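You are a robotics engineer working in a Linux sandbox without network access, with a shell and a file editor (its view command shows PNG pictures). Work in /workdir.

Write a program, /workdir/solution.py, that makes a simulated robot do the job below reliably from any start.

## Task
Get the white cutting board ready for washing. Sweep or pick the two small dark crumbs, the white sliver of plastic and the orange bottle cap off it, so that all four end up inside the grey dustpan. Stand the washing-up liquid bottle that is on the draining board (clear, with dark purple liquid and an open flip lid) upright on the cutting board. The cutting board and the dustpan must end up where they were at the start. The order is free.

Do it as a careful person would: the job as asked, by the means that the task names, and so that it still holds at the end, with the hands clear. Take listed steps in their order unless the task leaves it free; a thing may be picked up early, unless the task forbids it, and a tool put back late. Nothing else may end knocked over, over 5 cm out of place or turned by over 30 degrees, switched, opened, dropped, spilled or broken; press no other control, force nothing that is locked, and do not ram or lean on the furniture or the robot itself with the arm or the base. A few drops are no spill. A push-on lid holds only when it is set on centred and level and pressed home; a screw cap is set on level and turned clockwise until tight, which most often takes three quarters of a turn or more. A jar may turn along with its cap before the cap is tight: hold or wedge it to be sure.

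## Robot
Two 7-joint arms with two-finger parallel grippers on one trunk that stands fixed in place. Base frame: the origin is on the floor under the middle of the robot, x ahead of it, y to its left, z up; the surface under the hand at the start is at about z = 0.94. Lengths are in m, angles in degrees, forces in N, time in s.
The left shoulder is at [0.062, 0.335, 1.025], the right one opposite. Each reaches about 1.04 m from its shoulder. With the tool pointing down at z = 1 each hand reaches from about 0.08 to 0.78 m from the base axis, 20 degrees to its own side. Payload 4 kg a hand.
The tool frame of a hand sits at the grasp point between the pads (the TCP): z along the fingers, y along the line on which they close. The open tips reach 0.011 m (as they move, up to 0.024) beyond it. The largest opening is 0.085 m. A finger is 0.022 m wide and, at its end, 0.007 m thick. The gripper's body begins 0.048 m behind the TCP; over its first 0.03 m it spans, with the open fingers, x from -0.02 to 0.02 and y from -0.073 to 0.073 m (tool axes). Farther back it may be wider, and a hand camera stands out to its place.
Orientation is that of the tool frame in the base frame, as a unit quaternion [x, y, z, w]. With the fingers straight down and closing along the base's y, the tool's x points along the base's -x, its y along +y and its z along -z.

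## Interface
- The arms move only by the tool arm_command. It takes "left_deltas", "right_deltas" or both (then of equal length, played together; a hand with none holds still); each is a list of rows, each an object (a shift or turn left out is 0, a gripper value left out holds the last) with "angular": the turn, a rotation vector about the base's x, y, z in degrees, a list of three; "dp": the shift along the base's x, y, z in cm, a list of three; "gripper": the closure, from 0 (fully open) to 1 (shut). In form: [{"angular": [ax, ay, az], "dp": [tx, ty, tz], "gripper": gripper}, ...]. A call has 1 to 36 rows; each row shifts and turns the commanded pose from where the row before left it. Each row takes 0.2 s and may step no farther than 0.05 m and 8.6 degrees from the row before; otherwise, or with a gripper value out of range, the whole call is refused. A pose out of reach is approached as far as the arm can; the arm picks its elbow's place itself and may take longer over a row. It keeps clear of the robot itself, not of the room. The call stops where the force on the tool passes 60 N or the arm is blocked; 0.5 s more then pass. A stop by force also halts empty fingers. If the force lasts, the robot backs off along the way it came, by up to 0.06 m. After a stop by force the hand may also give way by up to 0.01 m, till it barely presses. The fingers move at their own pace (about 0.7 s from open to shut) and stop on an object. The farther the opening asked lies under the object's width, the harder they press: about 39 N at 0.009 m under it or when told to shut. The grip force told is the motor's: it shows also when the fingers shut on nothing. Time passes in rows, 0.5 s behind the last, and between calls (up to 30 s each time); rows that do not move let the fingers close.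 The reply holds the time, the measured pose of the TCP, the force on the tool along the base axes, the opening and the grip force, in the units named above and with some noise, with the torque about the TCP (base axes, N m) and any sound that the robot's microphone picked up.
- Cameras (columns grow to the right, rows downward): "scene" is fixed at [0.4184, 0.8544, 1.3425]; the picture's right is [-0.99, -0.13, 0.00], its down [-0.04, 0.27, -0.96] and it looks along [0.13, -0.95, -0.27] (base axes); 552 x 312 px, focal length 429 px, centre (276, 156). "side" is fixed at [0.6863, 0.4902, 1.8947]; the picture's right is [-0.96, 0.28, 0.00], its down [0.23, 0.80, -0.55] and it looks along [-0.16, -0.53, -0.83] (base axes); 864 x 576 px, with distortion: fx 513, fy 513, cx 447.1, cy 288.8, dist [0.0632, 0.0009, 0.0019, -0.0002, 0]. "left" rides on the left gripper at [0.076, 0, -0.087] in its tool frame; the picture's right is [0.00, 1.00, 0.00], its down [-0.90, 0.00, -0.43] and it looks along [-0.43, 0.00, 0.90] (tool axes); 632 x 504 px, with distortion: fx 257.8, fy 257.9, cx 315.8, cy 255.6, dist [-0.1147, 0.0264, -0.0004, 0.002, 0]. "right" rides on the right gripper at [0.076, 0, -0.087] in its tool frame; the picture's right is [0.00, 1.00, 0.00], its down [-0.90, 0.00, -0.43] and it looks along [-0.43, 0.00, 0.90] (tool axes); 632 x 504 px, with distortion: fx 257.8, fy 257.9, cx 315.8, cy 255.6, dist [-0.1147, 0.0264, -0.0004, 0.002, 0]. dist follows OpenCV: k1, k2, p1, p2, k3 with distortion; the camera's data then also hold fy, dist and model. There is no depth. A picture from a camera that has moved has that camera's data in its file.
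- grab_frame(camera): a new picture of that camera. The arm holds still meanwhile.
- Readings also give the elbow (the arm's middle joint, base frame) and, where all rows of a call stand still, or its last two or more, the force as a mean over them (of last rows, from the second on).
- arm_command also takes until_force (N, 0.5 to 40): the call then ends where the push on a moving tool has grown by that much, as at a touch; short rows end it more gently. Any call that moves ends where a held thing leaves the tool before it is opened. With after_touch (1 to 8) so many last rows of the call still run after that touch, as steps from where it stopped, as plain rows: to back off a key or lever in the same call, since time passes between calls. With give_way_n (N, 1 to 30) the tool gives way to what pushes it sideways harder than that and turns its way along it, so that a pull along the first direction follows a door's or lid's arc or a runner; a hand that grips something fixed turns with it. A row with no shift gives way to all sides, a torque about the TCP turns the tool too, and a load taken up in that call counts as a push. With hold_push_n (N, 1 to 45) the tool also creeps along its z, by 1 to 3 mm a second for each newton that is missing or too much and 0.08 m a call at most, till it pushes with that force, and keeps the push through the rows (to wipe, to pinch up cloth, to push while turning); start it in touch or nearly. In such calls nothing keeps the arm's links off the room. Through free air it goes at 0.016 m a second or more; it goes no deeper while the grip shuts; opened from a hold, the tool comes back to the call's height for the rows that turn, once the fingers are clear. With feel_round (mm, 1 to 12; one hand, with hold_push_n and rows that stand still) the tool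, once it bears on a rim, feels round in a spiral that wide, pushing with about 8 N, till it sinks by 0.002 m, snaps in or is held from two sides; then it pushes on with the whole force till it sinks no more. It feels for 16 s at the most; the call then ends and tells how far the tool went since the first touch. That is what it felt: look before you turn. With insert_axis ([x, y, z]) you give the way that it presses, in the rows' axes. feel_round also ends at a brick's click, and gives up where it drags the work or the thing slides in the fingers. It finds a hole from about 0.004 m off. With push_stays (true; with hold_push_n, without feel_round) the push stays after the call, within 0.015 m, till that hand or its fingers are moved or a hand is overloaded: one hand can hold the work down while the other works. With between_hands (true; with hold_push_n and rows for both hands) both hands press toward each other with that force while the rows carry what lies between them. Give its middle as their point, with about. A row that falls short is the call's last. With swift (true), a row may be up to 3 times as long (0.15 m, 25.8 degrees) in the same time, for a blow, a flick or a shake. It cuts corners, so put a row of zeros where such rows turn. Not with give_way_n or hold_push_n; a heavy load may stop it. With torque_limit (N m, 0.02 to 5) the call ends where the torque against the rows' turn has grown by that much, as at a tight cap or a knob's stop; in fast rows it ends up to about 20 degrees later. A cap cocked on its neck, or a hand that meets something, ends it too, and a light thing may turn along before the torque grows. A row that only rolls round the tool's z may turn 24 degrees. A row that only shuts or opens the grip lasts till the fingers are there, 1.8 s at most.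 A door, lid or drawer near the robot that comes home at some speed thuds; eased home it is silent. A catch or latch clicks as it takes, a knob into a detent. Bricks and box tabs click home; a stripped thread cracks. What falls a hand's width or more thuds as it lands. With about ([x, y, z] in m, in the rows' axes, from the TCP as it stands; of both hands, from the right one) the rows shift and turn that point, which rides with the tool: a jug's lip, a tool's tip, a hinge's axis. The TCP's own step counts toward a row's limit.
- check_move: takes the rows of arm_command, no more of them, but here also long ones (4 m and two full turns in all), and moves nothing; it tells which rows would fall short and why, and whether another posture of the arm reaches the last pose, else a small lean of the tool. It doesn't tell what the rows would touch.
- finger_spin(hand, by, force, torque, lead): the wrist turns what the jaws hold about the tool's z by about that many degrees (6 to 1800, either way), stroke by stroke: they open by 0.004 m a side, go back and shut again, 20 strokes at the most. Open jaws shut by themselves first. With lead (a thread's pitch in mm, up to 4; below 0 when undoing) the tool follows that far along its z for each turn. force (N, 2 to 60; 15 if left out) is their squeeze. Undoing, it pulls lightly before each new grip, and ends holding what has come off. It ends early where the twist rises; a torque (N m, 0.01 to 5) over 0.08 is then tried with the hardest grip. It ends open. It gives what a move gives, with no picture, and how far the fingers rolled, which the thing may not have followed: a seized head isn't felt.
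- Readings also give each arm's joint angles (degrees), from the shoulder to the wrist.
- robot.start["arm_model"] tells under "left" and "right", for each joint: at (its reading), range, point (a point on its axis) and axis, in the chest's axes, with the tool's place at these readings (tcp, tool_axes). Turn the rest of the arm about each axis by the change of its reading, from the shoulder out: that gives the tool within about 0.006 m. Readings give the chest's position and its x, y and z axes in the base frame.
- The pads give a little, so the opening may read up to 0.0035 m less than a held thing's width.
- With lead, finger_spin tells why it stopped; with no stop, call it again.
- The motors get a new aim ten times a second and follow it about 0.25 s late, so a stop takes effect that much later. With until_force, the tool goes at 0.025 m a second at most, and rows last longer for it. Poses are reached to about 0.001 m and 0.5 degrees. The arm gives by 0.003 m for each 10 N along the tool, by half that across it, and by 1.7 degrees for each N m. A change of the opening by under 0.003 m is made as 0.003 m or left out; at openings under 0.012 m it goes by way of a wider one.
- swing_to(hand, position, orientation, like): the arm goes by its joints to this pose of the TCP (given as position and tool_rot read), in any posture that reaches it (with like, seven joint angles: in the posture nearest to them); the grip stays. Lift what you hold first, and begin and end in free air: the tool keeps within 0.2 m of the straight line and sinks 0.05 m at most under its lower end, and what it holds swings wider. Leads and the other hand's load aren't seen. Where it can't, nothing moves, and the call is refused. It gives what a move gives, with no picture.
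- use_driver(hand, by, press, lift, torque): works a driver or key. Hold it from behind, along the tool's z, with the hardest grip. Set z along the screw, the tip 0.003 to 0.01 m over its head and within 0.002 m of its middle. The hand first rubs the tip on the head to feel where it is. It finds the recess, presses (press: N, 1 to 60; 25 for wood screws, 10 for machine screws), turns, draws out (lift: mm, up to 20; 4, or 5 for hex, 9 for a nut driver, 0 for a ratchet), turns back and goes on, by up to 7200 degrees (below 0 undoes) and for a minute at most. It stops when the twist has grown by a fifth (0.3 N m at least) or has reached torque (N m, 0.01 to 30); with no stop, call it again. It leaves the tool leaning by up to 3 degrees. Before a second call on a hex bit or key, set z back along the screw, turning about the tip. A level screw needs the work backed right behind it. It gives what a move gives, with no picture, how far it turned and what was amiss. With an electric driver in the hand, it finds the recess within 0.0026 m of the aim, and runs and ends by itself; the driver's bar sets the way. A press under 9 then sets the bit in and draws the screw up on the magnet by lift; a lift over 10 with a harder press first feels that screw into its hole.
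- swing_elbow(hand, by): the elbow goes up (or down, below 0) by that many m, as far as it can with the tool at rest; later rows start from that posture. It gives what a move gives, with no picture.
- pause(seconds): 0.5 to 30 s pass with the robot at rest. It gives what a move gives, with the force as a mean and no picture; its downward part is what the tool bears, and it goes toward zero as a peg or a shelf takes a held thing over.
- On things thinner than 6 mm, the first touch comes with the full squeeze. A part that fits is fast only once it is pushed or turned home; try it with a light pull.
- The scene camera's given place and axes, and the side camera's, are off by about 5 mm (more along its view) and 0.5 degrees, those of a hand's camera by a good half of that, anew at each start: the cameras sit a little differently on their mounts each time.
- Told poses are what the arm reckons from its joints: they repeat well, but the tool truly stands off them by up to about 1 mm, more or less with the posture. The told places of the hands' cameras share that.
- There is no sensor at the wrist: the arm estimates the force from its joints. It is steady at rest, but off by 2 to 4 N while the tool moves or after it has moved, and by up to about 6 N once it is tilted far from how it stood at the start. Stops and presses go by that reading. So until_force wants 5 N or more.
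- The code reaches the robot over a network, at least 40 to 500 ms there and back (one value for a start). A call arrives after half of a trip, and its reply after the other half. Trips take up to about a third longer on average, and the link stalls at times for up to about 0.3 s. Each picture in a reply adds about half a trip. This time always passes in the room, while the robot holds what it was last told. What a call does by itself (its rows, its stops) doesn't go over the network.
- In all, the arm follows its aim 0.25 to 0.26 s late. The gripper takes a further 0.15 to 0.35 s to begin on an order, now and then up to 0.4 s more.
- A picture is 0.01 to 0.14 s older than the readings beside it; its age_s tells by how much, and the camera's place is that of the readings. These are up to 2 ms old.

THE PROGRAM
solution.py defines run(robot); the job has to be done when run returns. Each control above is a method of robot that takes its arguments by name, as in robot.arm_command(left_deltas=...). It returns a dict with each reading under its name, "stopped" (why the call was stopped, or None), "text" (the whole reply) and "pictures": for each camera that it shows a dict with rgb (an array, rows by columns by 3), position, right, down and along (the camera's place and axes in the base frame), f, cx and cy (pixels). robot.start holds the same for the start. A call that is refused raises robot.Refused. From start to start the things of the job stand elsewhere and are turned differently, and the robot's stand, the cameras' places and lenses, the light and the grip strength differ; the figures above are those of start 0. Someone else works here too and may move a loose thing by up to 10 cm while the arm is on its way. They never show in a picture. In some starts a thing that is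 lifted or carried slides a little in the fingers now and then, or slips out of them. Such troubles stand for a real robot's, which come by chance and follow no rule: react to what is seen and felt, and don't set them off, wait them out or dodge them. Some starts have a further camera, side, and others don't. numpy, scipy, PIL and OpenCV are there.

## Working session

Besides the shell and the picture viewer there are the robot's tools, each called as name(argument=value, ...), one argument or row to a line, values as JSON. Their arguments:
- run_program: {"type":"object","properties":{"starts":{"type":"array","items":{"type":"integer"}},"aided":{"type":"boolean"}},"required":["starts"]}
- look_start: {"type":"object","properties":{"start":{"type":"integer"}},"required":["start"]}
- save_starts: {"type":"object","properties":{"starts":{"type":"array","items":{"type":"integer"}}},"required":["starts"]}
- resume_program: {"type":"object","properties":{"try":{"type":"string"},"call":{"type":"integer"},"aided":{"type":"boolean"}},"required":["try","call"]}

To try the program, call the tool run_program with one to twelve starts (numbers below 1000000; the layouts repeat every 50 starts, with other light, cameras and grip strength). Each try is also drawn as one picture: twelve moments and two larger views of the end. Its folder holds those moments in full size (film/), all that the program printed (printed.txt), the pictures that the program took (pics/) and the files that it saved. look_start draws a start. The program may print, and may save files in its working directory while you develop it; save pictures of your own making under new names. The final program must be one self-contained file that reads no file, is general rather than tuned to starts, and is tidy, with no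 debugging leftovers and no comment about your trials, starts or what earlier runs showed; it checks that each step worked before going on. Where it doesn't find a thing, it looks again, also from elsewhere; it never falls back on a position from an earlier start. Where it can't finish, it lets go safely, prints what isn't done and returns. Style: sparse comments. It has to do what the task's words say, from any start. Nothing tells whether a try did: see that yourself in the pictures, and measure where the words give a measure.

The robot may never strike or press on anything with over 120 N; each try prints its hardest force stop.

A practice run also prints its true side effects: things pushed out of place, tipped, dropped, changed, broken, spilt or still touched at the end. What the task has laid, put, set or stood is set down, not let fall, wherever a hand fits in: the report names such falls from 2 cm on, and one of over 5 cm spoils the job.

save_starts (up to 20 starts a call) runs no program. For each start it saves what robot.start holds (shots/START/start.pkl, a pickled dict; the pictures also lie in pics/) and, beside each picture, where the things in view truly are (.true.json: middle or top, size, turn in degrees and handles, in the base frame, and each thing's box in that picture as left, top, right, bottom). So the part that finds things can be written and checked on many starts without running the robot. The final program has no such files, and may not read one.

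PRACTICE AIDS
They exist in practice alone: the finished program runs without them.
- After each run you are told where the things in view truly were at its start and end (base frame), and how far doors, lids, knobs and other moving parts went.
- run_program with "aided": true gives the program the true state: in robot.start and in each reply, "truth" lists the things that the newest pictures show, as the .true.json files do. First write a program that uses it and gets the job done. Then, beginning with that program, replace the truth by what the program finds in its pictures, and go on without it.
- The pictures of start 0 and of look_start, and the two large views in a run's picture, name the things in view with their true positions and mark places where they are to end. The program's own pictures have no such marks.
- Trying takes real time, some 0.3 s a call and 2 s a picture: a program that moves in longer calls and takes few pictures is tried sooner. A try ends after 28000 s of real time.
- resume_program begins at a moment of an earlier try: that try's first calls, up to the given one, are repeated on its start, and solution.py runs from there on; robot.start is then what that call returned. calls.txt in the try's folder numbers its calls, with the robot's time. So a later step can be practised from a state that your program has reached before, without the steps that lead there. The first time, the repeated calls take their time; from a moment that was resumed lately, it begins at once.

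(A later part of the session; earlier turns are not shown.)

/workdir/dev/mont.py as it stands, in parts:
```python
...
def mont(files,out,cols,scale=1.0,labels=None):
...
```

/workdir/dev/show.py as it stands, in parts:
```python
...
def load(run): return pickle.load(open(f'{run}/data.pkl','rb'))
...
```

```bash
cd /workdir; cat > dev/slid.py <<'E'
import sys,re
for f in sys.argv[1:]:
    print(f); L=[l for l in open(f) if l.startswith('ST ')]; prev=None; show=set()
    for i,l in enumerate(L):
        v=[float(x) for x in re.search(r'\[(.*?)\]',l).group(1).split()]
        if prev and not l.startswith('ST grip') and (max(abs(a-b) for a,b in zip(v,prev))>2.5 or 'left the' in l): show|={i-1,i,i+1}
        prev=v
    for i in sorted(show):
        if i<len(L): print('  ',i,L[i].strip()[:150])
E
python3 dev/slid.py runs/009*/log.txt
```

```text
runs/009_start17/log.txt
   9 ST grip 56.9 [ 0. -1. -9.] tilt 0 foot 0.951 0.0602 33.7 [-0.4, 2.5, 1.0] None
   10 ST lift 58.9 [ -0.  -1. -22.] tilt 1 foot 0.961 0.0602 33.2 [-0.9, 2.3, -2.4] None
   11 ST c1 60.6 [  0.  -0. -21.] tilt 1 foot 0.975 0.0602 33.7 [-1.7, 1.2, -3.7] None
runs/009_start2/log.txt
   0 ST grip 32.2 [ 0. -1. -8.] tilt 0 foot 0.94 0.0563 27.2 [-3.0, -0.7, -1.0] None
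   1 ST lift 34.1 [  0.  -1. -43.] tilt 1 foot 0.94 0.0412 29.6 [-1.5, 0.1, 0.0] stopped in row 5 (left hand): the held thing left the tool; the commanded 
   2 ST c1 35.6 [  1.  -1. -43.] tilt 1 foot 0.974 0.0412 29.9 [-3.3, 1.2, -2.9] None
   9 ST grip 49.7 [-0. -0. -8.] tilt 0 foot 0.951 0.0409 30.4 [-3.6, 2.5, -0.2] None
   10 ST lift 51.8 [  1.  -4. -32.] tilt 2 foot 0.951 0.0409 28.9 [-2.9, 1.7, -2.0] None
   11 ST c1 53.9 [  3.  -8. -44.] tilt 5 foot 0.96 0.0412 30.3 [-3.5, 1.1, -3.2] None
   12 ST c2 55.4 [  3.  -7. -44.] tilt 5 foot 0.974 0.0412 30.0 [-1.9, 1.8, -2.8] None
   14 ST c4 58.1 [  4.  -6. -44.] tilt 5 foot 0.973 0.0412 30.7 [-1.5, 0.8, -2.5] None
   15 ST c5 59.5 [  4.  -5. -51.] tilt 6 foot 0.964 0.0409 29.9 [-2.2, -0.3, -3.5] None
   16 ST c6 60.9 [  5.  -4. -51.] tilt 6 foot 0.973 0.0409 30.3 [-3.4, -0.9, -2.5] None
   38 ST c1 107.1 [ 0.  0. -9.] tilt 1 foot 0.974 0.0409 31.1 [-2.0, 0.6, -2.8] None
   39 ST c2 108.6 [ -1.   1. -15.] tilt 2 foot 0.968 0.0409 30.6 [-1.8, 1.4, -3.3] None
   40 ST c3 110.1 [ -1.   1. -19.] tilt 3 foot 0.97 0.0409 30.1 [-1.4, 1.0, -2.4] None
   41 ST c4 111.5 [ -0.   1. -19.] tilt 3 foot 0.973 0.0409 29.8 [-0.2, 1.7, -2.8] None
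   42 ST c5 112.9 [ -1.   1. -18.] tilt 3 foot 0.974 0.0409 30.4 [-2.3, 2.0, -3.4] None
   43 ST c6 114.5 [ -1.   2. -24.] tilt 4 foot 0.968 0.0409 30.2 [-2.8, 3.2, -3.6] None
   44 ST down 116.8 [ -1.   2. -24.] tilt 4 foot 0.951 0.0409 30.2 [-3.1, 2.8, -0.4] stopped in row 8 (left hand): the force on the tool changed by as much 
runs/009_start7/log.txt
   25 ST c6 79.2 [-0. -1. -9.] tilt 0 foot 0.975 0.0412 29.9 [1.7, 0.1, -4.6] None
   26 ST down 81.6 [ -1.   1. -14.] tilt 2 foot 0.951 0.0409 28.1 [0.7, 0.5, -1.9] stopped in row 9 (left hand): the force on the tool changed by as much as
   27 ST grip 86.0 [-0. -0. -8.] tilt 0 foot 0.951 0.0409 30.0 [1.1, 1.4, -2.1] None
   45 ST grip 123.0 [-1.  0. -8.] tilt 0 foot 0.951 0.0409 29.2 [0.5, 0.8, -2.4] None
   46 ST lift 124.9 [  1.  -4. -20.] tilt 1 foot 0.962 0.0409 29.5 [-0.2, 0.3, -6.7] None
   47 ST c1 126.6 [  1.  -4. -20.] tilt 1 foot 0.975 0.0409 29.9 [0.0, -1.6, -6.1] None
```

```bash
cd /workdir && ls -la . dev runs && cat dev/lib0.py dev/aided1.py
```

```text
.:
total 40
drwxr-xr-x  7 agent agent 4096 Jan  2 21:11 .
drwxr-xr-x 22 root  root  4096 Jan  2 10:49 ..
drwxr-xr-x  2 agent agent 4096 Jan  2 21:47 dev
drwxr-xr-x  2 agent agent 4096 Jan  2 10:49 pics
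drwxr-xr-x 27 agent agent 4096 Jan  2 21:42 runs
drwxr-xr-x 32 agent agent 4096 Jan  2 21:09 shots
-rw-r--r--  1 agent agent 6889 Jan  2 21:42 solution.py
drwxr-xr-x  3 agent agent 4096 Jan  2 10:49 start0
-rw-r--r--  1 agent agent  905 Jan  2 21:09 tab.py

dev:
total 8008
drwxr-xr-x 2 agent agent    4096 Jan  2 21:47 .
drwxr-xr-x 7 agent agent    4096 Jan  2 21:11 ..
-rw-r--r-- 1 agent agent    6237 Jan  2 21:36 aided1.py
-rw-r--r-- 1 agent agent     724 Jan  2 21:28 k2.py
-rw-r--r-- 1 agent agent    1877 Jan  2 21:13 kin.py
-rw-r--r-- 1 agent agent    2491 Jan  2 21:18 lib0.py
-rw-r--r-- 1 agent agent 2136351 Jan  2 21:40 m1.png
-rw-r--r-- 1 agent agent 2839253 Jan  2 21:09 m2.png
-rw-r--r-- 1 agent agent 3159962 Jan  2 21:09 m3.png
-rw-r--r-- 1 agent agent     785 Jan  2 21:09 mont.py
-rw-r--r-- 1 agent agent     613 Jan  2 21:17 show.py
-rw-r--r-- 1 agent agent     451 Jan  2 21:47 slid.py
-rw-r--r-- 1 agent agent    1172 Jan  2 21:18 t2.py
-rw-r--r-- 1 agent agent    2282 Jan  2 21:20 t3.py
-rw-r--r-- 1 agent agent    4398 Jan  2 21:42 t4.py

runs:
total 108
drwxr-xr-x 27 agent agent 4096 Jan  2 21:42 .
drwxr-xr-x  7 agent agent 4096 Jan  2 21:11 ..
drwxr-xr-x  4 agent agent 4096 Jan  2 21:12 003_start0
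drwxr-xr-x  4 agent agent 4096 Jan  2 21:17 004_start0
drwxr-xr-x  4 agent agent 4096 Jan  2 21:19 005_start0
drwxr-xr-x  4 agent agent 4096 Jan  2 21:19 005_start3
drwxr-xr-x  4 agent agent 4096 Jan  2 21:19 005_start4
drwxr-xr-x  4 agent agent 4096 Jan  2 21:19 005_start9
drwxr-xr-x  4 agent agent 4096 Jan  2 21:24 006_start0
drwxr-xr-x  4 agent agent 4096 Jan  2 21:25 006_start3
drwxr-xr-x  4 agent agent 4096 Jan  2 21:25 006_start4
drwxr-xr-x  4 agent agent 4096 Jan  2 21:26 006_start9
drwxr-xr-x  4 agent agent 4096 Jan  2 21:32 007_start1
drwxr-xr-x  4 agent agent 4096 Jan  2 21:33 007_start14
drwxr-xr-x  4 agent agent 4096 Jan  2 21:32 007_start29
drwxr-xr-x  4 agent agent 4096 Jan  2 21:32 007_start5
drwxr-xr-x  4 agent agent 4096 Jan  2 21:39 008_start11
drwxr-xr-x  4 agent agent 4096 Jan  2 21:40 008_start13
drwxr-xr-x  4 agent agent 4096 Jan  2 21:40 008_start17
drwxr-xr-x  4 agent agent 4096 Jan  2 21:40 008_start19
drwxr-xr-x  4 agent agent 4096 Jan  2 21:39 008_start2
drwxr-xr-x  4 agent agent 4096 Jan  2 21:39 008_start22
drwxr-xr-x  4 agent agent 4096 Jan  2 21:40 008_start26
drwxr-xr-x  4 agent agent 4096 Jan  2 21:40 008_start7
drwxr-xr-x  4 agent agent 4096 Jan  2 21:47 009_start17
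drwxr-xr-x  4 agent agent 4096 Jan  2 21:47 009_start2
drwxr-xr-x  4 agent agent 4096 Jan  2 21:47 009_start7
import numpy as np, cv2, time, pickle
from scipy.spatial.transform import Rotation as Rot

def tool(az, tilt, flip=False):
    # az: heading of the lean (deg), tilt from straight down
    R = Rot.from_euler('z', az, degrees=True) * Rot.from_euler('y', -tilt, degrees=True) * Rot.from_quat([0,1,0,0])
    if flip: R = R * Rot.from_euler('z', 180, degrees=True)
    return R

class Bot:
    def __init__(s, robot):
        s.r = robot; s.last = robot.start; s.log=[]
    def call(s, name, **k):
        t=time.time()
        o = getattr(s.r, name)(**k)
        if 'left_position' in o: s.last = o
        if o.get('stopped'): print('STOP', name, o['stopped'])
        return o
    def pose(s, h):
        return np.array(s.last[h+'_position']), Rot.from_quat(s.last[h+'_tool_rot'])
    def rows(s, h, p, R=None, g=None, step=0.04, turn=8):
        p0, R0 = s.pose(h)
        d = np.array(p) - p0
        w = np.zeros(3) if R is None else (R*R0.inv()).as_rotvec(degrees=True)
        n = int(max(1, np.ceil(np.linalg.norm(d)/step), np.ceil(np.linalg.norm(w)/turn)))
        row = {'dp': (d/n*100).tolist(), 'angular': (w/n).tolist()}
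        if g is not None: row['gripper'] = g
        return [dict(row) for _ in range(n)]
    def move(s, h, p, R=None, g=None, step=0.04, **k):
        rows = s.rows(h,p,R,g,step)
        for i in range(0,len(rows),36):
            o = s.call('arm_command', **{h+'_deltas': rows[i:i+36]}, **k)
        print(h, 'to', np.round(p,4), 'at', o[h+'_position'], 'err', None if R is None else round((R*s.pose(h)[1].inv()).magnitude()*57.3,1), o[h+'_joint angles'], 'w', o[h+'_width'], 'F', o[h+'_ft_force'], 't', o['clock'])
        return o
    def grip(s,h,g):
        o = s.call('arm_command', **{h+'_deltas': [{'gripper':g}]})
        print('grip',g,o[h+'_width'],o[h+'_grip_force'],o[h+'_ft_force'],o['clock'])
        return o
    def snap(s, cam):
        return s.call('grab_frame', camera=cam)
def thing(o,name):
    return [t for t in o['truth'] if t['name']==name]
PANS={(0.544,-0.342):0,(0.552,-0.321):1,(0.643,-0.394):2,(0.639,-0.343):3,(0.63,-0.372):4,(0.683,-0.381):5,(0.533,-0.369):6,(0.591,-0.297):7,(0.647,-0.438):8,(0.564,-0.364):9,(0.681,-0.38):10,(0.716,-0.371):11,(0.731,-0.371):12,(0.668,-0.313):13,(0.554,-0.28):14,(0.62,-0.39):15,(0.518,-0.344):16,(0.544,-0.466):17,(0.726,-0.394):18,(0.682,-0.369):19}
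def which(robot): return PANS.get(tuple(thing(robot.start,'dustpan')[0]['centre'][:2]))
def clos(w): return float(np.clip(1-w/0.085,0,1))

DATA=[]
def tip(w):
    return float(np.interp(w,[0,0.02,0.034,0.05,0.065,0.085],[0.024,0.0235,0.0225,0.0205,0.0175,0.011]))
def clos(w): return float(np.clip(1-w/0.085,0,1))
def run(robot):
    b=Bot(robot)
    T={}
    def see(cam,tag):
        o=b.snap(cam)
        p=o['pictures'][cam]
        DATA.append(dict(tag=tag,cam=cam,pic=p,truth=o['truth'],read={k:v for k,v in b.last.items() if k.startswith(('left_','right_','clock'))}))
        upd(o)
        return o
    def upd(o):
        for t in o['truth']:
            n=t['name']
            if n=='crumb': n='crumb_big' if t['size'][0]>0.0145 else 'crumb_small'
            if n in T and np.linalg.norm(np.subtract(T[n]['centre'],t['centre']))>0.004: print('  moved',n,T[n]['centre'],'->',t['centre'],t.get('yaw'),t.get('tilt'),'t',b.last['clock'])
            T[n]=t
    upd(robot.start)
    import sys; so=sys.stdout; sys.stdout=open('log.txt','w',buffering=1)
    try:
        work(b,see,T)
    finally:
        sys.stdout=so; pickle.dump(DATA,open('data.pkl','wb'))

def notes(o):
    for k in o:
        if not k.startswith(('left_','right_','clock','chest','truth','pictures','text','stopped')) and 'allow' not in k: print('  NOTE',k,o[k])

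def lean(p,az):
    r=np.array(p[:2])-[0.062,-0.335]
    d=np.linalg.norm(r); rad=np.degrees(np.arctan2(r[1],r[0]))
    for t in range(0,45,3):
        if np.hypot(d-0.31*np.sin(np.radians(t)),p[2]+0.31*np.cos(np.radians(t))-1.025)<0.715: break
    ax=np.array([r[1],-r[0],0])/d
    return Rot.from_rotvec(ax*np.radians(t))*tool(az,0)

def work(b,see,T):
    def mv(*a,**k):
        o=b.move(*a,**k); notes(o); return o
    mv('left',[0.33,0.33,1.25],tool(10,15)); see('left','lsurvey'); mv('left',[0.24,0.56,1.25],tool(65,0))
    mv('right',[0.48,-0.35,1.23],tool(-10,12)); see('right','pansurvey')
    bd=np.array(T['plastic board']['centre'])
    mv('right',[bd[0]-0.01,bd[1],1.10],tool(0,0)); see('right','board')
    for n,az,w,spot in [('plant feed bottle cap',0,0.065,(0.03,0.055)),('plastic scrap',-90,0.04,(0.03,-0.055)),('crumb_big',0,0.035,(0.06,0)),('crumb_small',0,0.035,(0.02,0))]:
        for att in range(3):
            c=np.array(T[n]['centre'])
            p=np.array([c[0],c[1],1.02]); R=lean(p,az)
            mv('right',p,R,g=clos(w)); see('right','pre '+n)
            c2=np.array(T[n]['centre'])
            if np.linalg.norm(c2-c)>0.01: continue
            c=c2; R=lean([c[0],c[1],0.975],az)
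            z0=c[2]-T[n]['size'][2]/2
            if 'cap' in n:
                mv('right',[c[0],c[1],z0+0.027],R)
            else:
                mv('right',[c[0],c[1],z0+0.032],R)
                mv('right',[c[0],c[1],z0+0.016],R,step=0.002,until_force=6)
            pass
            o=b.grip('right',clos({'plant feed bottle cap':0.035,'plastic scrap':0.012,'crumb_big':0.0115,'crumb_small':0.0065}[n]))
            p,_=b.pose('right'); zg=p[2]-z0
            o=mv('right',p+[0,0,0.035],lean(p+[0,0,0.035],az),step=0.015); see('right','lift '+n)
            if o['right_grip_force']<3: print('MISSED'); continue
            d=T['dustpan']; a=np.radians(d['yaw'])
            q=np.array(d['centre'][:2])+spot[0]*np.array([np.cos(a),np.sin(a)])+spot[1]*np.array([-np.sin(a),np.cos(a)])
            az2=min(az,-15)
            o=mv('right',[p[0],p[1],1.04],lean([p[0],p[1],1.04],az),step=0.02)
            o=mv('right',[q[0],q[1],1.04],lean([q[0],q[1],1.04],az2),step=0.03); see('right','overpan '+n)
            if o['right_grip_force']<3 or o['stopped']: print('LOST'); see('scene','lost'); see('side','lost'); continue
            d=T['dustpan']; a=np.radians(d['yaw'])
            q=np.array(d['centre'][:2])+spot[0]*np.array([np.cos(a),np.sin(a)])+spot[1]*np.array([-np.sin(a),np.cos(a)])
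            R=lean([q[0],q[1],0.97],az2)
            mv('right',[q[0],q[1],0.94+zg+0.012],R,step=0.02)
            o=mv('right',[q[0],q[1],0.94+zg-0.004],R,step=0.002,until_force=6)
            mv('right',b.pose('right')[0]+[0,0,0.002],R)
            b.grip('right',clos(o['right_width']+0.015))
            mv('right',[q[0],q[1],1.06],lean([q[0],q[1],1.06],az2),step=0.03)
            break
    mv('right',[0.42,-0.3,1.2],tool(-10,10),g=0); see('right','pansurvey2')
    B='washing-up liquid bottle'
    c=np.array(T[B]['centre'])
    h='left' if np.hypot(c[0]-0.062,c[1]-0.335)>0.56 else 'right'; sg=1 if h=='left' else -1
    print('BOTTLE with',h)
    def azim(p):
        r=np.array(p[:2])-[0.062,0.335*sg]; d=np.linalg.norm(r)
        off=max([15]+[np.degrees(np.arccos(np.clip((d*d+L*L-0.34**2)/(2*d*L),-1,1))) for L in (0.29,0.41)])
        return np.degrees(np.arctan2(r[1],r[0]))-off*sg
    if h=='left': mv('left',[0.33,0.33,1.25],tool(10,15))
    for p,R,q in [((0.54,0.22*sg,1.30),tool(-10*sg,70,True),[17,-15,0,110,22,17,-24]),((0.56,0.18*sg,1.30),tool(-38*sg,85,True),[-9,-4,0,116,77,-49,-65])]:
        o=b.call('swing_to',hand=h,position=list(p),orientation=R.as_quat().tolist(),like=q); print(o[h+'_joint angles'],o['clock'])
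    see(h,'high')
    for att in range(3):
        c=np.array(T[B]['centre']); az=azim(c); u=np.array([np.cos(np.radians(az)),np.sin(np.radians(az)),0])
        R=tool(az,80,True); pre=c-0.17*u; 
        mv(h,[pre[0],pre[1],1.26],R,g=0); see(h,'above')
        if np.linalg.norm(np.array(T[B]['centre'])-c)>0.01: continue
        pre=c-0.12*u
        mv(h,[pre[0],pre[1],1.05],R); see(h,'pre'); 
        if np.linalg.norm(np.array(T[B]['centre'])-c)>0.01: continue
        pre=c-0.06*u
        mv(h,[pre[0],pre[1],1.05],R); see(h,'pre2'); 
        break
    c=np.array(T[B]['centre'])
    mv(h,[c[0],c[1],1.05],R,step=0.015)
    a=np.radians(T[B]['yaw']-az); w=2*np.hypot(0.0335*np.sin(a),0.022*np.cos(a)); print('expected w',w)
    b.grip(h,clos(w-0.004)); b.grip(h,1); see(h,'gripped'); pass
    mv(h,[c[0],c[1],1.072],R,step=0.008); see(h,'lifted'); print(b.call('pause',seconds=0.5)[h+'_ft_force'])
    bd=np.array(T['plastic board']['centre']); az2=azim(bd); R2=tool(az2,80,True)
    mv(h,[bd[0],bd[1],1.072],R2,step=0.015); see(h,'carried')
    mv(h,[bd[0],bd[1],1.055],R2,step=0.002,until_force=6)
    b.grip(h,0)
    u=np.array([np.cos(np.radians(az2)),np.sin(np.radians(az2)),0])
    mv(h,b.pose(h)[0]-0.1*u,R2,step=0.02); see(h,'released'); see('scene','end')
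```

```bash
cd /workdir && cat dev/mont.py dev/show.py dev/kin.py tab.py; cat shots/0/pics/*scene*.true.json | head -80
```

```text
import sys,cv2,numpy as np
def mont(files,out,cols,scale=1.0,labels=None):
    ims=[cv2.imread(f) if isinstance(f,str) else f for f in files]
    ims=[cv2.resize(i,None,fx=scale,fy=scale,interpolation=cv2.INTER_AREA if scale<1 else cv2.INTER_CUBIC) for i in ims]
    h=max(i.shape[0] for i in ims); w=max(i.shape[1] for i in ims)
    rows=(len(ims)+cols-1)//cols
    M=np.zeros((rows*h,cols*w,3),np.uint8)
    for k,i in enumerate(ims):
        r,c=divmod(k,cols)
        M[r*h:r*h+i.shape[0],c*w:c*w+i.shape[1]]=i
        if labels: cv2.putText(M,str(labels[k]),(c*w+4,r*h+16),0,0.55,(0,255,255),2)
    cv2.imwrite(out,M)
if __name__=='__main__':
    out,cols,scale=sys.argv[1],int(sys.argv[2]),float(sys.argv[3])
    fs=sys.argv[4:]
    mont(fs,out,cols,scale,[f[-24:] for f in fs])
import sys,pickle,cv2,numpy as np
sys.path.insert(0,'/workdir/dev')
from mont import mont
def load(run): return pickle.load(open(f'{run}/data.pkl','rb'))
if __name__=='__main__':
    D=load(sys.argv[1]); pat=sys.argv[2].split(','); cols=int(sys.argv[3]); sc=float(sys.argv[4])
    crop=eval(sys.argv[5]) if len(sys.argv)>5 else None
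    S=[d for d in D if any(p in d['tag'] for p in pat)]
    ims=[np.ascontiguousarray(d['pic']['rgb'][:,:,::-1]) for d in S]
    if crop: ims=[np.ascontiguousarray(i[crop[0]:crop[1],crop[2]:crop[3]]) for i in ims]
    mont(ims,'/workdir/dev/m1.png',cols,sc,[d['tag'] for d in S])
import numpy as np, pickle
from scipy.spatial.transform import Rotation as Rot
from scipy.optimize import least_squares
class Kin:
    def __init__(s,start,h):
        m=start['arm_model'][h]; s.at=np.array(m['at']); s.pt=np.array(m['point']); s.ax=np.array(m['axis']); s.rng=np.array(m['range'])
        s.ax/=np.linalg.norm(s.ax,axis=1)[:,None]
        s.tcp=np.array(m['tcp']); s.R=np.array(m['tool_axes']).T; s.o=np.array(start['chest position'])
    def fk(s,q):
        R=np.eye(3); t=np.zeros(3); pts=[]
        for i in range(7):
            pts.append(R@s.pt[i]+t+s.o)
            r=Rot.from_rotvec(s.ax[i]*np.radians(q[i]-s.at[i])).as_matrix()
            t=t+R@(s.pt[i]-r@s.pt[i]); R=R@r
        return R@s.tcp+t+s.o, R@s.R, np.array(pts)
    def ik(s,p,R,q0):
        def f(q):
            a,b,_=s.fk(q)
            return np.r_[(a-p)*1000,(Rot.from_matrix(b)*R.inv()).as_rotvec()*300,q[2]*0.05]
        r=least_squares(f,q0,bounds=(s.rng[:,0]+3,s.rng[:,1]-3))
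        return r.x,np.abs(r.fun[:6]).max()
if __name__=='__main__':
    from lib0 import tool
    st=pickle.load(open('shots/0/start.pkl','rb'))
    k=Kin(st,'left')
    print(k.fk([1.1, 14.9, -3.9, 75.8, 5.6, 44.4, 173.3])[0], k.fk([-47.6, 60.0, -100.7, 133.9, 142.2, 83.7, 77.7])[0])
    print(k.fk([0,0,0,2,0,0,0]))
    for p,az,tilt in [((0.85,0.155,1.05),-15,80),((0.9,0.3,1.05),-5,80),((0.75,0.155,1.05),-25,80),((0.65,0.155,1.05),-25,80),((0.76,0.3,1.05),-15,80),((0.66,0.33,1.05),-15,80),((0.6,0.25,1.05),-50,80),((0.55,0.33,1.05),-50,80),((0.38,0.32,1.05),-90,80),((0.38,0.42,1.05),-90,80),((0.45,0.03,1.06),-75,80),((0.55,0.03,1.06),-60,80),((0.55,0.25,1.28),-25,80),((0.45,0.15,1.28),-60,80)]:
        q,e=k.ik(np.array(p),tool(az,tilt,True),np.array([0,20,0,120,0,-60,0.]))
        pts=k.fk(q)[2]
        print(p,az,tilt,q.round(0),round(e,1),'elbow',pts[3].round(2),'wrist',pts[5].round(2))
import json,glob,pickle,sys,os
def things(s):
    out={}
    for f in glob.glob(f'shots/{s}/pics/*.true.json'):
        for t in json.load(open(f))['things']:
            out[(t['name'],tuple(t['centre']))]=t
    return list(out.values())
if __name__=='__main__':
  ss=sorted(int(x) for x in os.listdir('shots'))
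  names=set()
  for s in ss:
    for t in things(s): names.add(t['name'])
  for n in sorted(names):
    print(n)
    for s in ss:
        for t in things(s):
            if t['name']==n: print('  ',s,t['centre'],t.get('size'),t.get('yaw'),t.get('tilt'),t.get('foot_top_z'),t.get('handles',''),t.get('now',''))
  for s in ss:
    d=pickle.load(open(f'shots/{s}/start.pkl','rb'))
    print(s,list(d['pictures']),d['left_position'],d['right_position'],d['pictures']['scene']['position'],d['pictures']['left']['rgb'].shape,d['pictures']['left']['f'],d['pictures'].get('side',{}).get('position'))
{"time_s": 0.0, "things": [{"name": "crumb", "centre": [0.432, 0.09, 0.954], "size": [0.017, 0.014, 0.008], "yaw": -90.0, "tilt": 5, "foot_top_z": [0.95, 0.959]}, {"name": "dustpan", "centre": [0.544, -0.342, 0.972], "size": [0.343, 0.245, 0.064], "yaw": -38.0, "tilt": 0, "foot_top_z": [0.94, 1.004], "handles": [[0.45, -0.269, 0.989]], "box": [220, 154, 336, 191]}, {"name": "crumb", "centre": [0.411, 0.03, 0.954], "size": [0.012, 0.01, 0.005], "yaw": -90.0, "tilt": 2, "foot_top_z": [0.951, 0.957]}, {"name": "plastic scrap", "centre": [0.419, -0.05, 0.955], "size": [0.061, 0.025, 0.009], "yaw": -90.0, "tilt": 0, "foot_top_z": [0.951, 0.96], "box": [325, 208, 335, 222]}, {"name": "plant feed bottle cap", "centre": [0.51, 0.06, 0.963], "size": [0.042, 0.041, 0.024], "yaw": -90.0, "tilt": 0, "foot_top_z": [0.951, 0.975], "box": [274, 221, 294, 241]}, {"name": "washing-up liquid bottle", "centre": [0.76, 0.306, 1.041], "size": [0.067, 0.044, 0.203], "yaw": -161.0, "tilt": 0, "foot_top_z": [0.94, 1.143], "box": [70, 192, 128, 312]}, {"name": "plastic board", "centre": [0.45, 0.03, 0.945], "size": [0.3, 0.22, 0.011], "yaw": -90.0, "tilt": 0, "foot_top_z": [0.94, 0.951], "box": [250, 203, 374, 279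]}, {"name": "sponge", "centre": [0.66, 0.03, 0.956], "corners": [[0.705, 0.0, 0.969], [0.705, 0.06, 0.943], [0.615, 0.06, 0.943], [0.615, 0.0, 0.943]], "top_z": 0.972, "box": [190, 210, 240, 238]}, {"name": "washing-up liquid bottle cap", "centre": [0.76, 0.306, 1.143], "size": [0.032, 0.032, 0.027], "yaw": -161.0, "tilt": 0, "foot_top_z": [1.13, 1.157], "box": [79, 171, 103, 193]}, {"name": "washing-up liquid bottle flip lid", "centre": [0.751, 0.333, 1.146], "handles": [[0.747, 0.344, 1.142]], "moves": "turns", "axis": [-0.94, -0.33, 0.0], "pivot": [0.755, 0.32, 1.149], "now": 176.0, "shut_open": [0.0, 185.0]}]}
```

```bash
cd /workdir && python dev/show.py runs/008_start2 lsurvey,pansurvey,board,pre,lift,overpan 4 0.6; python -c "
import pickle
D=pickle.load(open('runs/008_start2/data.pkl','rb'))
print([d['tag'] for d in D]); print({k:v for k,v in D[0]['pic'].items() if k!='rgb'})"
```

```text
['lsurvey', 'pansurvey', 'board', 'pre plant feed bottle cap', 'lift plant feed bottle cap', 'overpan plant feed bottle cap', 'pre plastic scrap', 'lift plastic scrap', 'overpan plastic scrap', 'pre crumb_big', 'lift crumb_big', 'overpan crumb_big', 'pre crumb_small', 'lift crumb_small', 'overpan crumb_small', 'pansurvey2', 'high', 'above', 'pre', 'pre2', 'gripped', 'lifted', 'carried', 'released', 'end']
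{'position': array([0.2349, 0.313 , 1.3158]), 'right': array([-1.717e-01,  9.851e-01,  4.000e-04]), 'down': array([0.7488, 0.1302, 0.6499]), 'along': array([ 0.6402,  0.1119, -0.76  ]), 'f': 257.8, 'cx': 315.8, 'cy': 255.6, 'fy': 257.9, 'dist': array([-0.1147,  0.0264, -0.0004,  0.002 ,  0.    ]), 'model': 'radial', 'age_s': 0.027}
```

View /workdir/dev/m1.png

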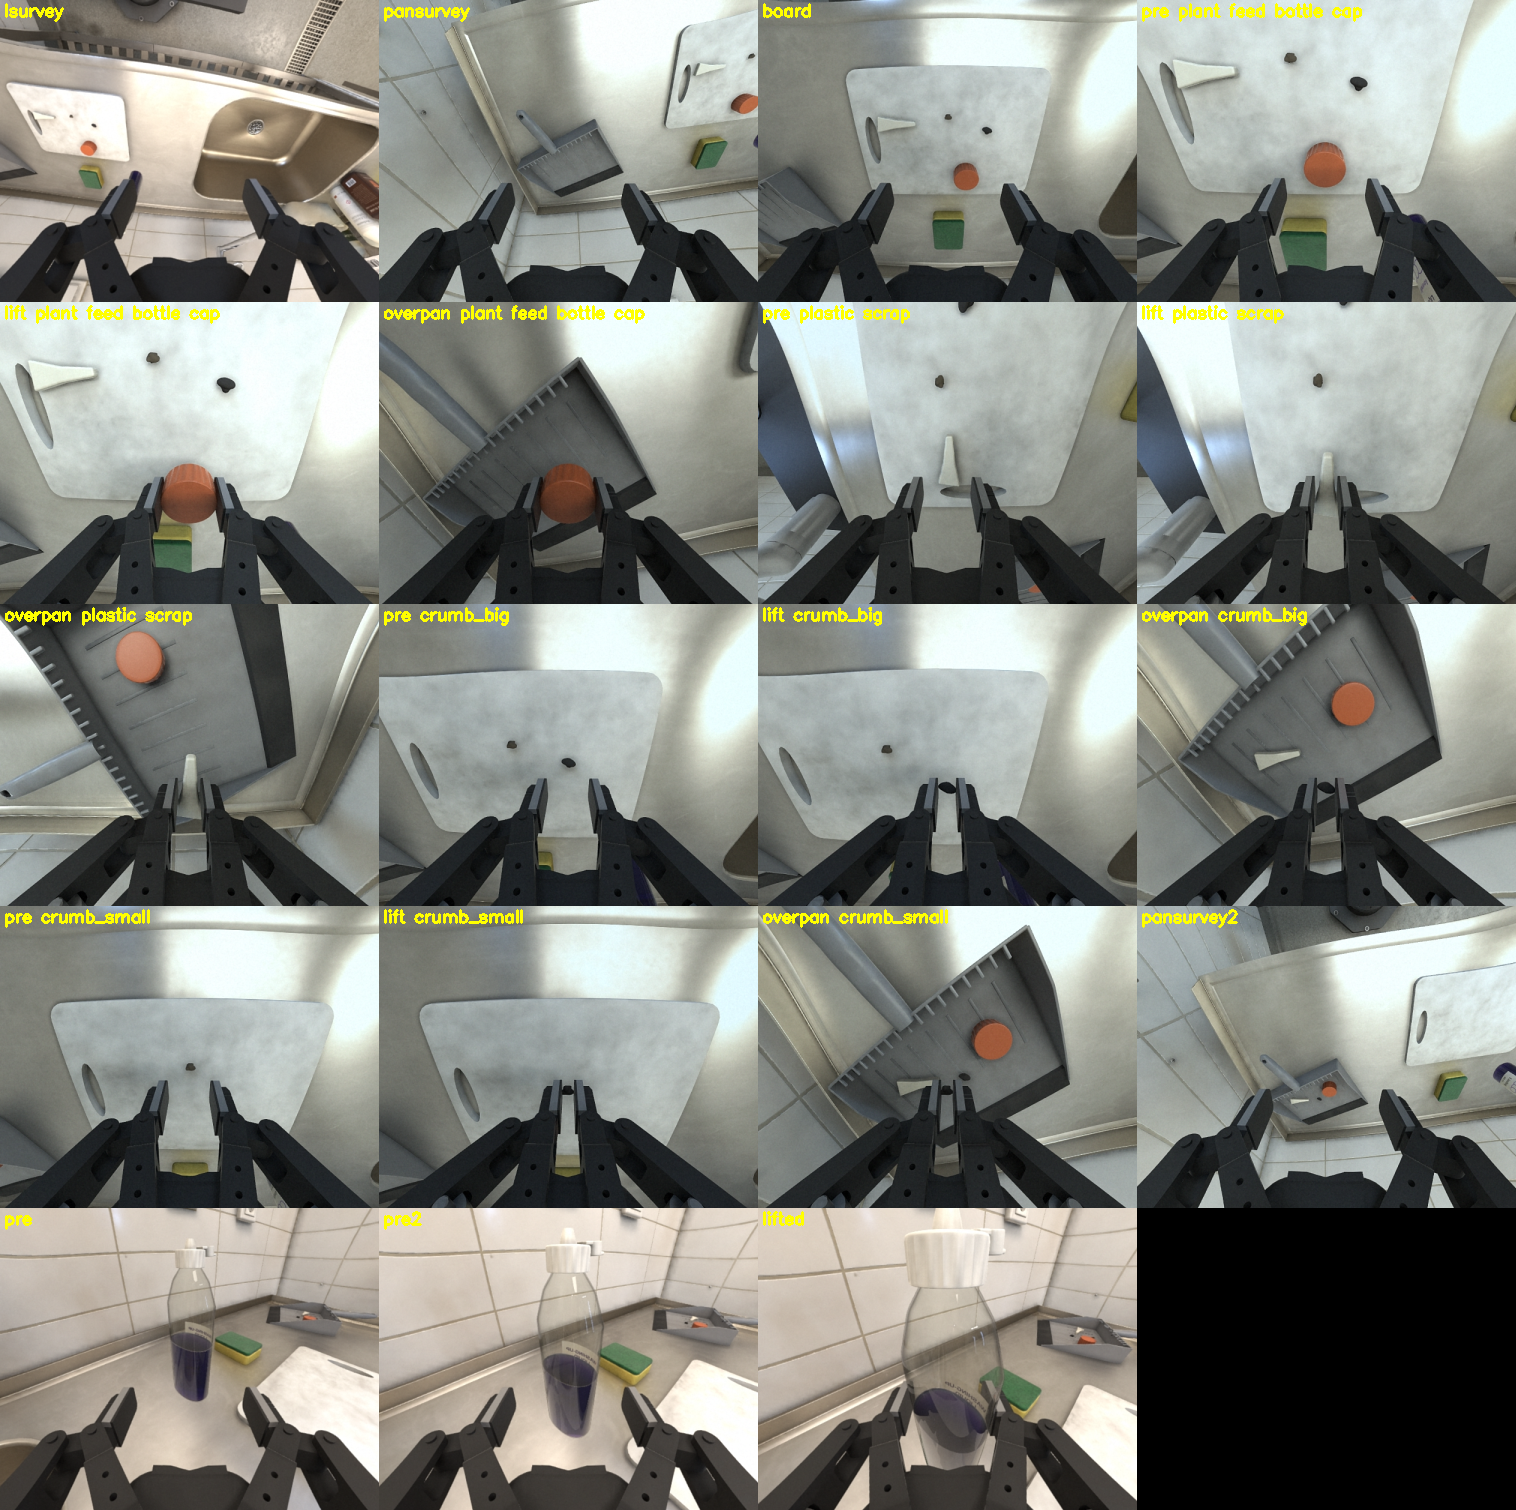

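```bash
cd /workdir && cat > dev/data.py <<'E'
import pickle,glob,numpy as np,os
def runs(pat='runs/*'):
    for r in sorted(glob.glob(pat)):
        if os.path.exists(r+'/data.pkl'): yield r,pickle.load(open(r+'/data.pkl','rb'))
def name(t):
    n=t['name']
    if n=='crumb': n='big' if t['size'][0]>0.0145 else 'small'
    return {'plastic scrap':'sliver','plant feed bottle cap':'cap','dustpan':'pan','plastic board':'board','washing-up liquid bottle':'bottle'}.get(n,n)
def frames(pat='runs/*'):
    for r,D in runs(pat):
        T={}
        for d in D:
            now={name(t):t for t in d.get('truth') or []}
            T.update(now); d['T']=dict(T); d['now']=now; d['run']=r.split('/')[-1]
            yield d
E
cat > dev/cam0.py <<'E'
import numpy as np, cv2
class View:
    def __init__(self, pic):
        self.rgb = np.ascontiguousarray(pic['rgb'])
        self.origin = np.array(pic['position'], float)
        self.axes = np.array([pic['right'], pic['down'], pic['along']], float)
        self.K = np.array([[pic['f'], 0, pic['cx']], [0, pic.get('fy', pic['f']), pic['cy']], [0, 0, 1]])
        self.dist = np.array(pic.get('dist', np.zeros(5)), float)
    def project(self, pts):
        q = (np.asarray(pts, float) - self.origin) @ self.axes.T
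        depth = np.maximum(q[..., 2], 1e-3)
        x, y = np.clip(q[..., 0] / depth, -4, 4), np.clip(q[..., 1] / depth, -4, 4)
        k1, k2, p1, p2, k3 = self.dist
        r2 = x * x + y * y
        s = 1 + r2 * (k1 + r2 * (k2 + r2 * k3))
        u = x * s + 2 * p1 * x * y + p2 * (r2 + 2 * x * x)
        v = y * s + p1 * (r2 + 2 * y * y) + 2 * p2 * x * y
        return np.stack([u * self.K[0, 0] + self.K[0, 2], v * self.K[1, 1] + self.K[1, 2]], -1)
def rect(v,c,yaw,z,us,vs):
    a=np.radians(yaw); U,V=np.meshgrid(us,vs)
    P=np.stack([c[0]+U*np.cos(a)-V*np.sin(a),c[1]+U*np.sin(a)+V*np.cos(a),np.full_like(U,z)],-1)
    px=v.project(P).astype(np.float32)
    im=cv2.remap(v.rgb,px[...,0],px[...,1],cv2.INTER_LINEAR)
    ok=(px[...,0]>0)&(px[...,0]<v.rgb.shape[1]-1)&(px[...,1]>0)&(px[...,1]<285)
    return im,ok
E
cat > dev/g1.py <<'E'
import sys; sys.path.insert(0,'dev')
from data import *; from cam0 import *; from mont import mont
F=[d for d in frames() if d['tag'].startswith(('pansurvey','overpan')) and 'pan' in d['T']]
print(len(F))
us=np.arange(-0.2,0.2,0.0008); vs=np.arange(-0.15,0.15,0.0008)
out=[];lab=[]
for z in [0.941,0.946,0.96,0.985,0.995,1.002]:
    S=0;N=0
    for d in F:
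        t=d['T']['pan']; im,ok=rect(View(d['pic']),t['centre'],t['yaw'],z,us,vs)
        g=np.log(cv2.GaussianBlur(im.astype(np.float32).mean(2),(0,0),1)+10)
        m=np.minimum(np.hypot(cv2.Sobel(g,-1,1,0),cv2.Sobel(g,-1,0,1)),0.5)
        ok=cv2.erode(ok.astype(np.uint8),np.ones((7,7)))
        S=S+m*ok;N=N+ok
    A=cv2.cvtColor(np.clip(S/np.maximum(N,1)*600,0,255).astype(np.uint8),cv2.COLOR_GRAY2BGR)
    for u in np.arange(-0.2,0.2,0.05):
        for v in np.arange(-0.15,0.15,0.05): cv2.circle(A,(int(round((u+0.2)/0.0008)),int(round((v+0.15)/0.0008))),1,(0,0,255),-1)
    out.append(A);lab.append(z)
mont(out,'dev/m1.png',3,1,lab)
E
python dev/g1.py; python - <<'E'
import pickle,numpy as np
for s in range(0,30,3):
    d=pickle.load(open(f'/workdir/shots/{s}/start.pkl','rb'))
    p=d['pictures']['right']; q=d['pictures']['scene']
    print(s,p['rgb'].shape,p['f'],p['cx'],p['dist'][:2],np.round(p['position']-np.array(d['right_position']),3),np.round(p['along'],2),q['rgb'].shape,q['f'],q['position'])
E
```

```text
82
0 (504, 632, 3) 257.8 315.8 [-0.1147  0.0264] [-0.077 -0.001  0.087] [ 0.43 -0.   -0.9 ] (312, 552, 3) 428.6 [0.4184 0.8544 1.3425]
3 (504, 632, 3) 257.8 315.8 [-0.1147  0.0264] [-0.077 -0.001  0.087] [ 0.43  0.   -0.9 ] (312, 552, 3) 428.6 [0.4841 0.8487 1.4403]
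6 (504, 632, 3) 257.8 315.8 [-0.1147  0.0264] [-0.077 -0.001  0.087] [ 0.43  0.   -0.9 ] (312, 552, 3) 392.6 [0.3384 0.6903 1.4808]
9 (504, 632, 3) 257.8 315.8 [-0.1147  0.0264] [-0.077 -0.001  0.087] [ 0.43  0.   -0.9 ] (312, 552, 3) 382.2 [0.5068 0.7005 1.3531]
12 (504, 632, 3) 257.8 315.8 [-0.1147  0.0264] [-0.077 -0.001  0.087] [ 0.43 -0.   -0.9 ] (312, 552, 3) 428.6 [0.3171 0.8143 1.3501]
15 (504, 632, 3) 257.8 315.8 [-0.1147  0.0264] [-0.077 -0.001  0.087] [ 0.43  0.   -0.9 ] (312, 552, 3) 413.8 [0.2808 0.7443 1.504 ]
18 (504, 632, 3) 257.8 315.8 [-0.1147  0.0264] [-0.077 -0.001  0.087] [ 0.43 -0.   -0.9 ] (312, 552, 3) 358.8 [0.2902 0.6952 1.5403]
21 (504, 632, 3) 257.8 315.8 [-0.1147  0.0264] [-0.077 -0.001  0.087] [ 0.43 -0.   -0.9 ] (312, 552, 3) 428.6 [0.5301 0.9225 1.3025]
24 (504, 632, 3) 257.8 315.8 [-0.1147  0.0264] [-0.076 -0.001  0.087] [ 0.43  0.   -0.9 ] (312, 552, 3) 408.9 [0.3056 0.7837 1.5184]
27 (504, 632, 3) 257.8 315.8 [-0.1147  0.0264] [-0.077 -0.001  0.087] [ 0.43 -0.   -0.9 ] (312, 552, 3) 395.0 [0.341  0.7984 1.3918]
```

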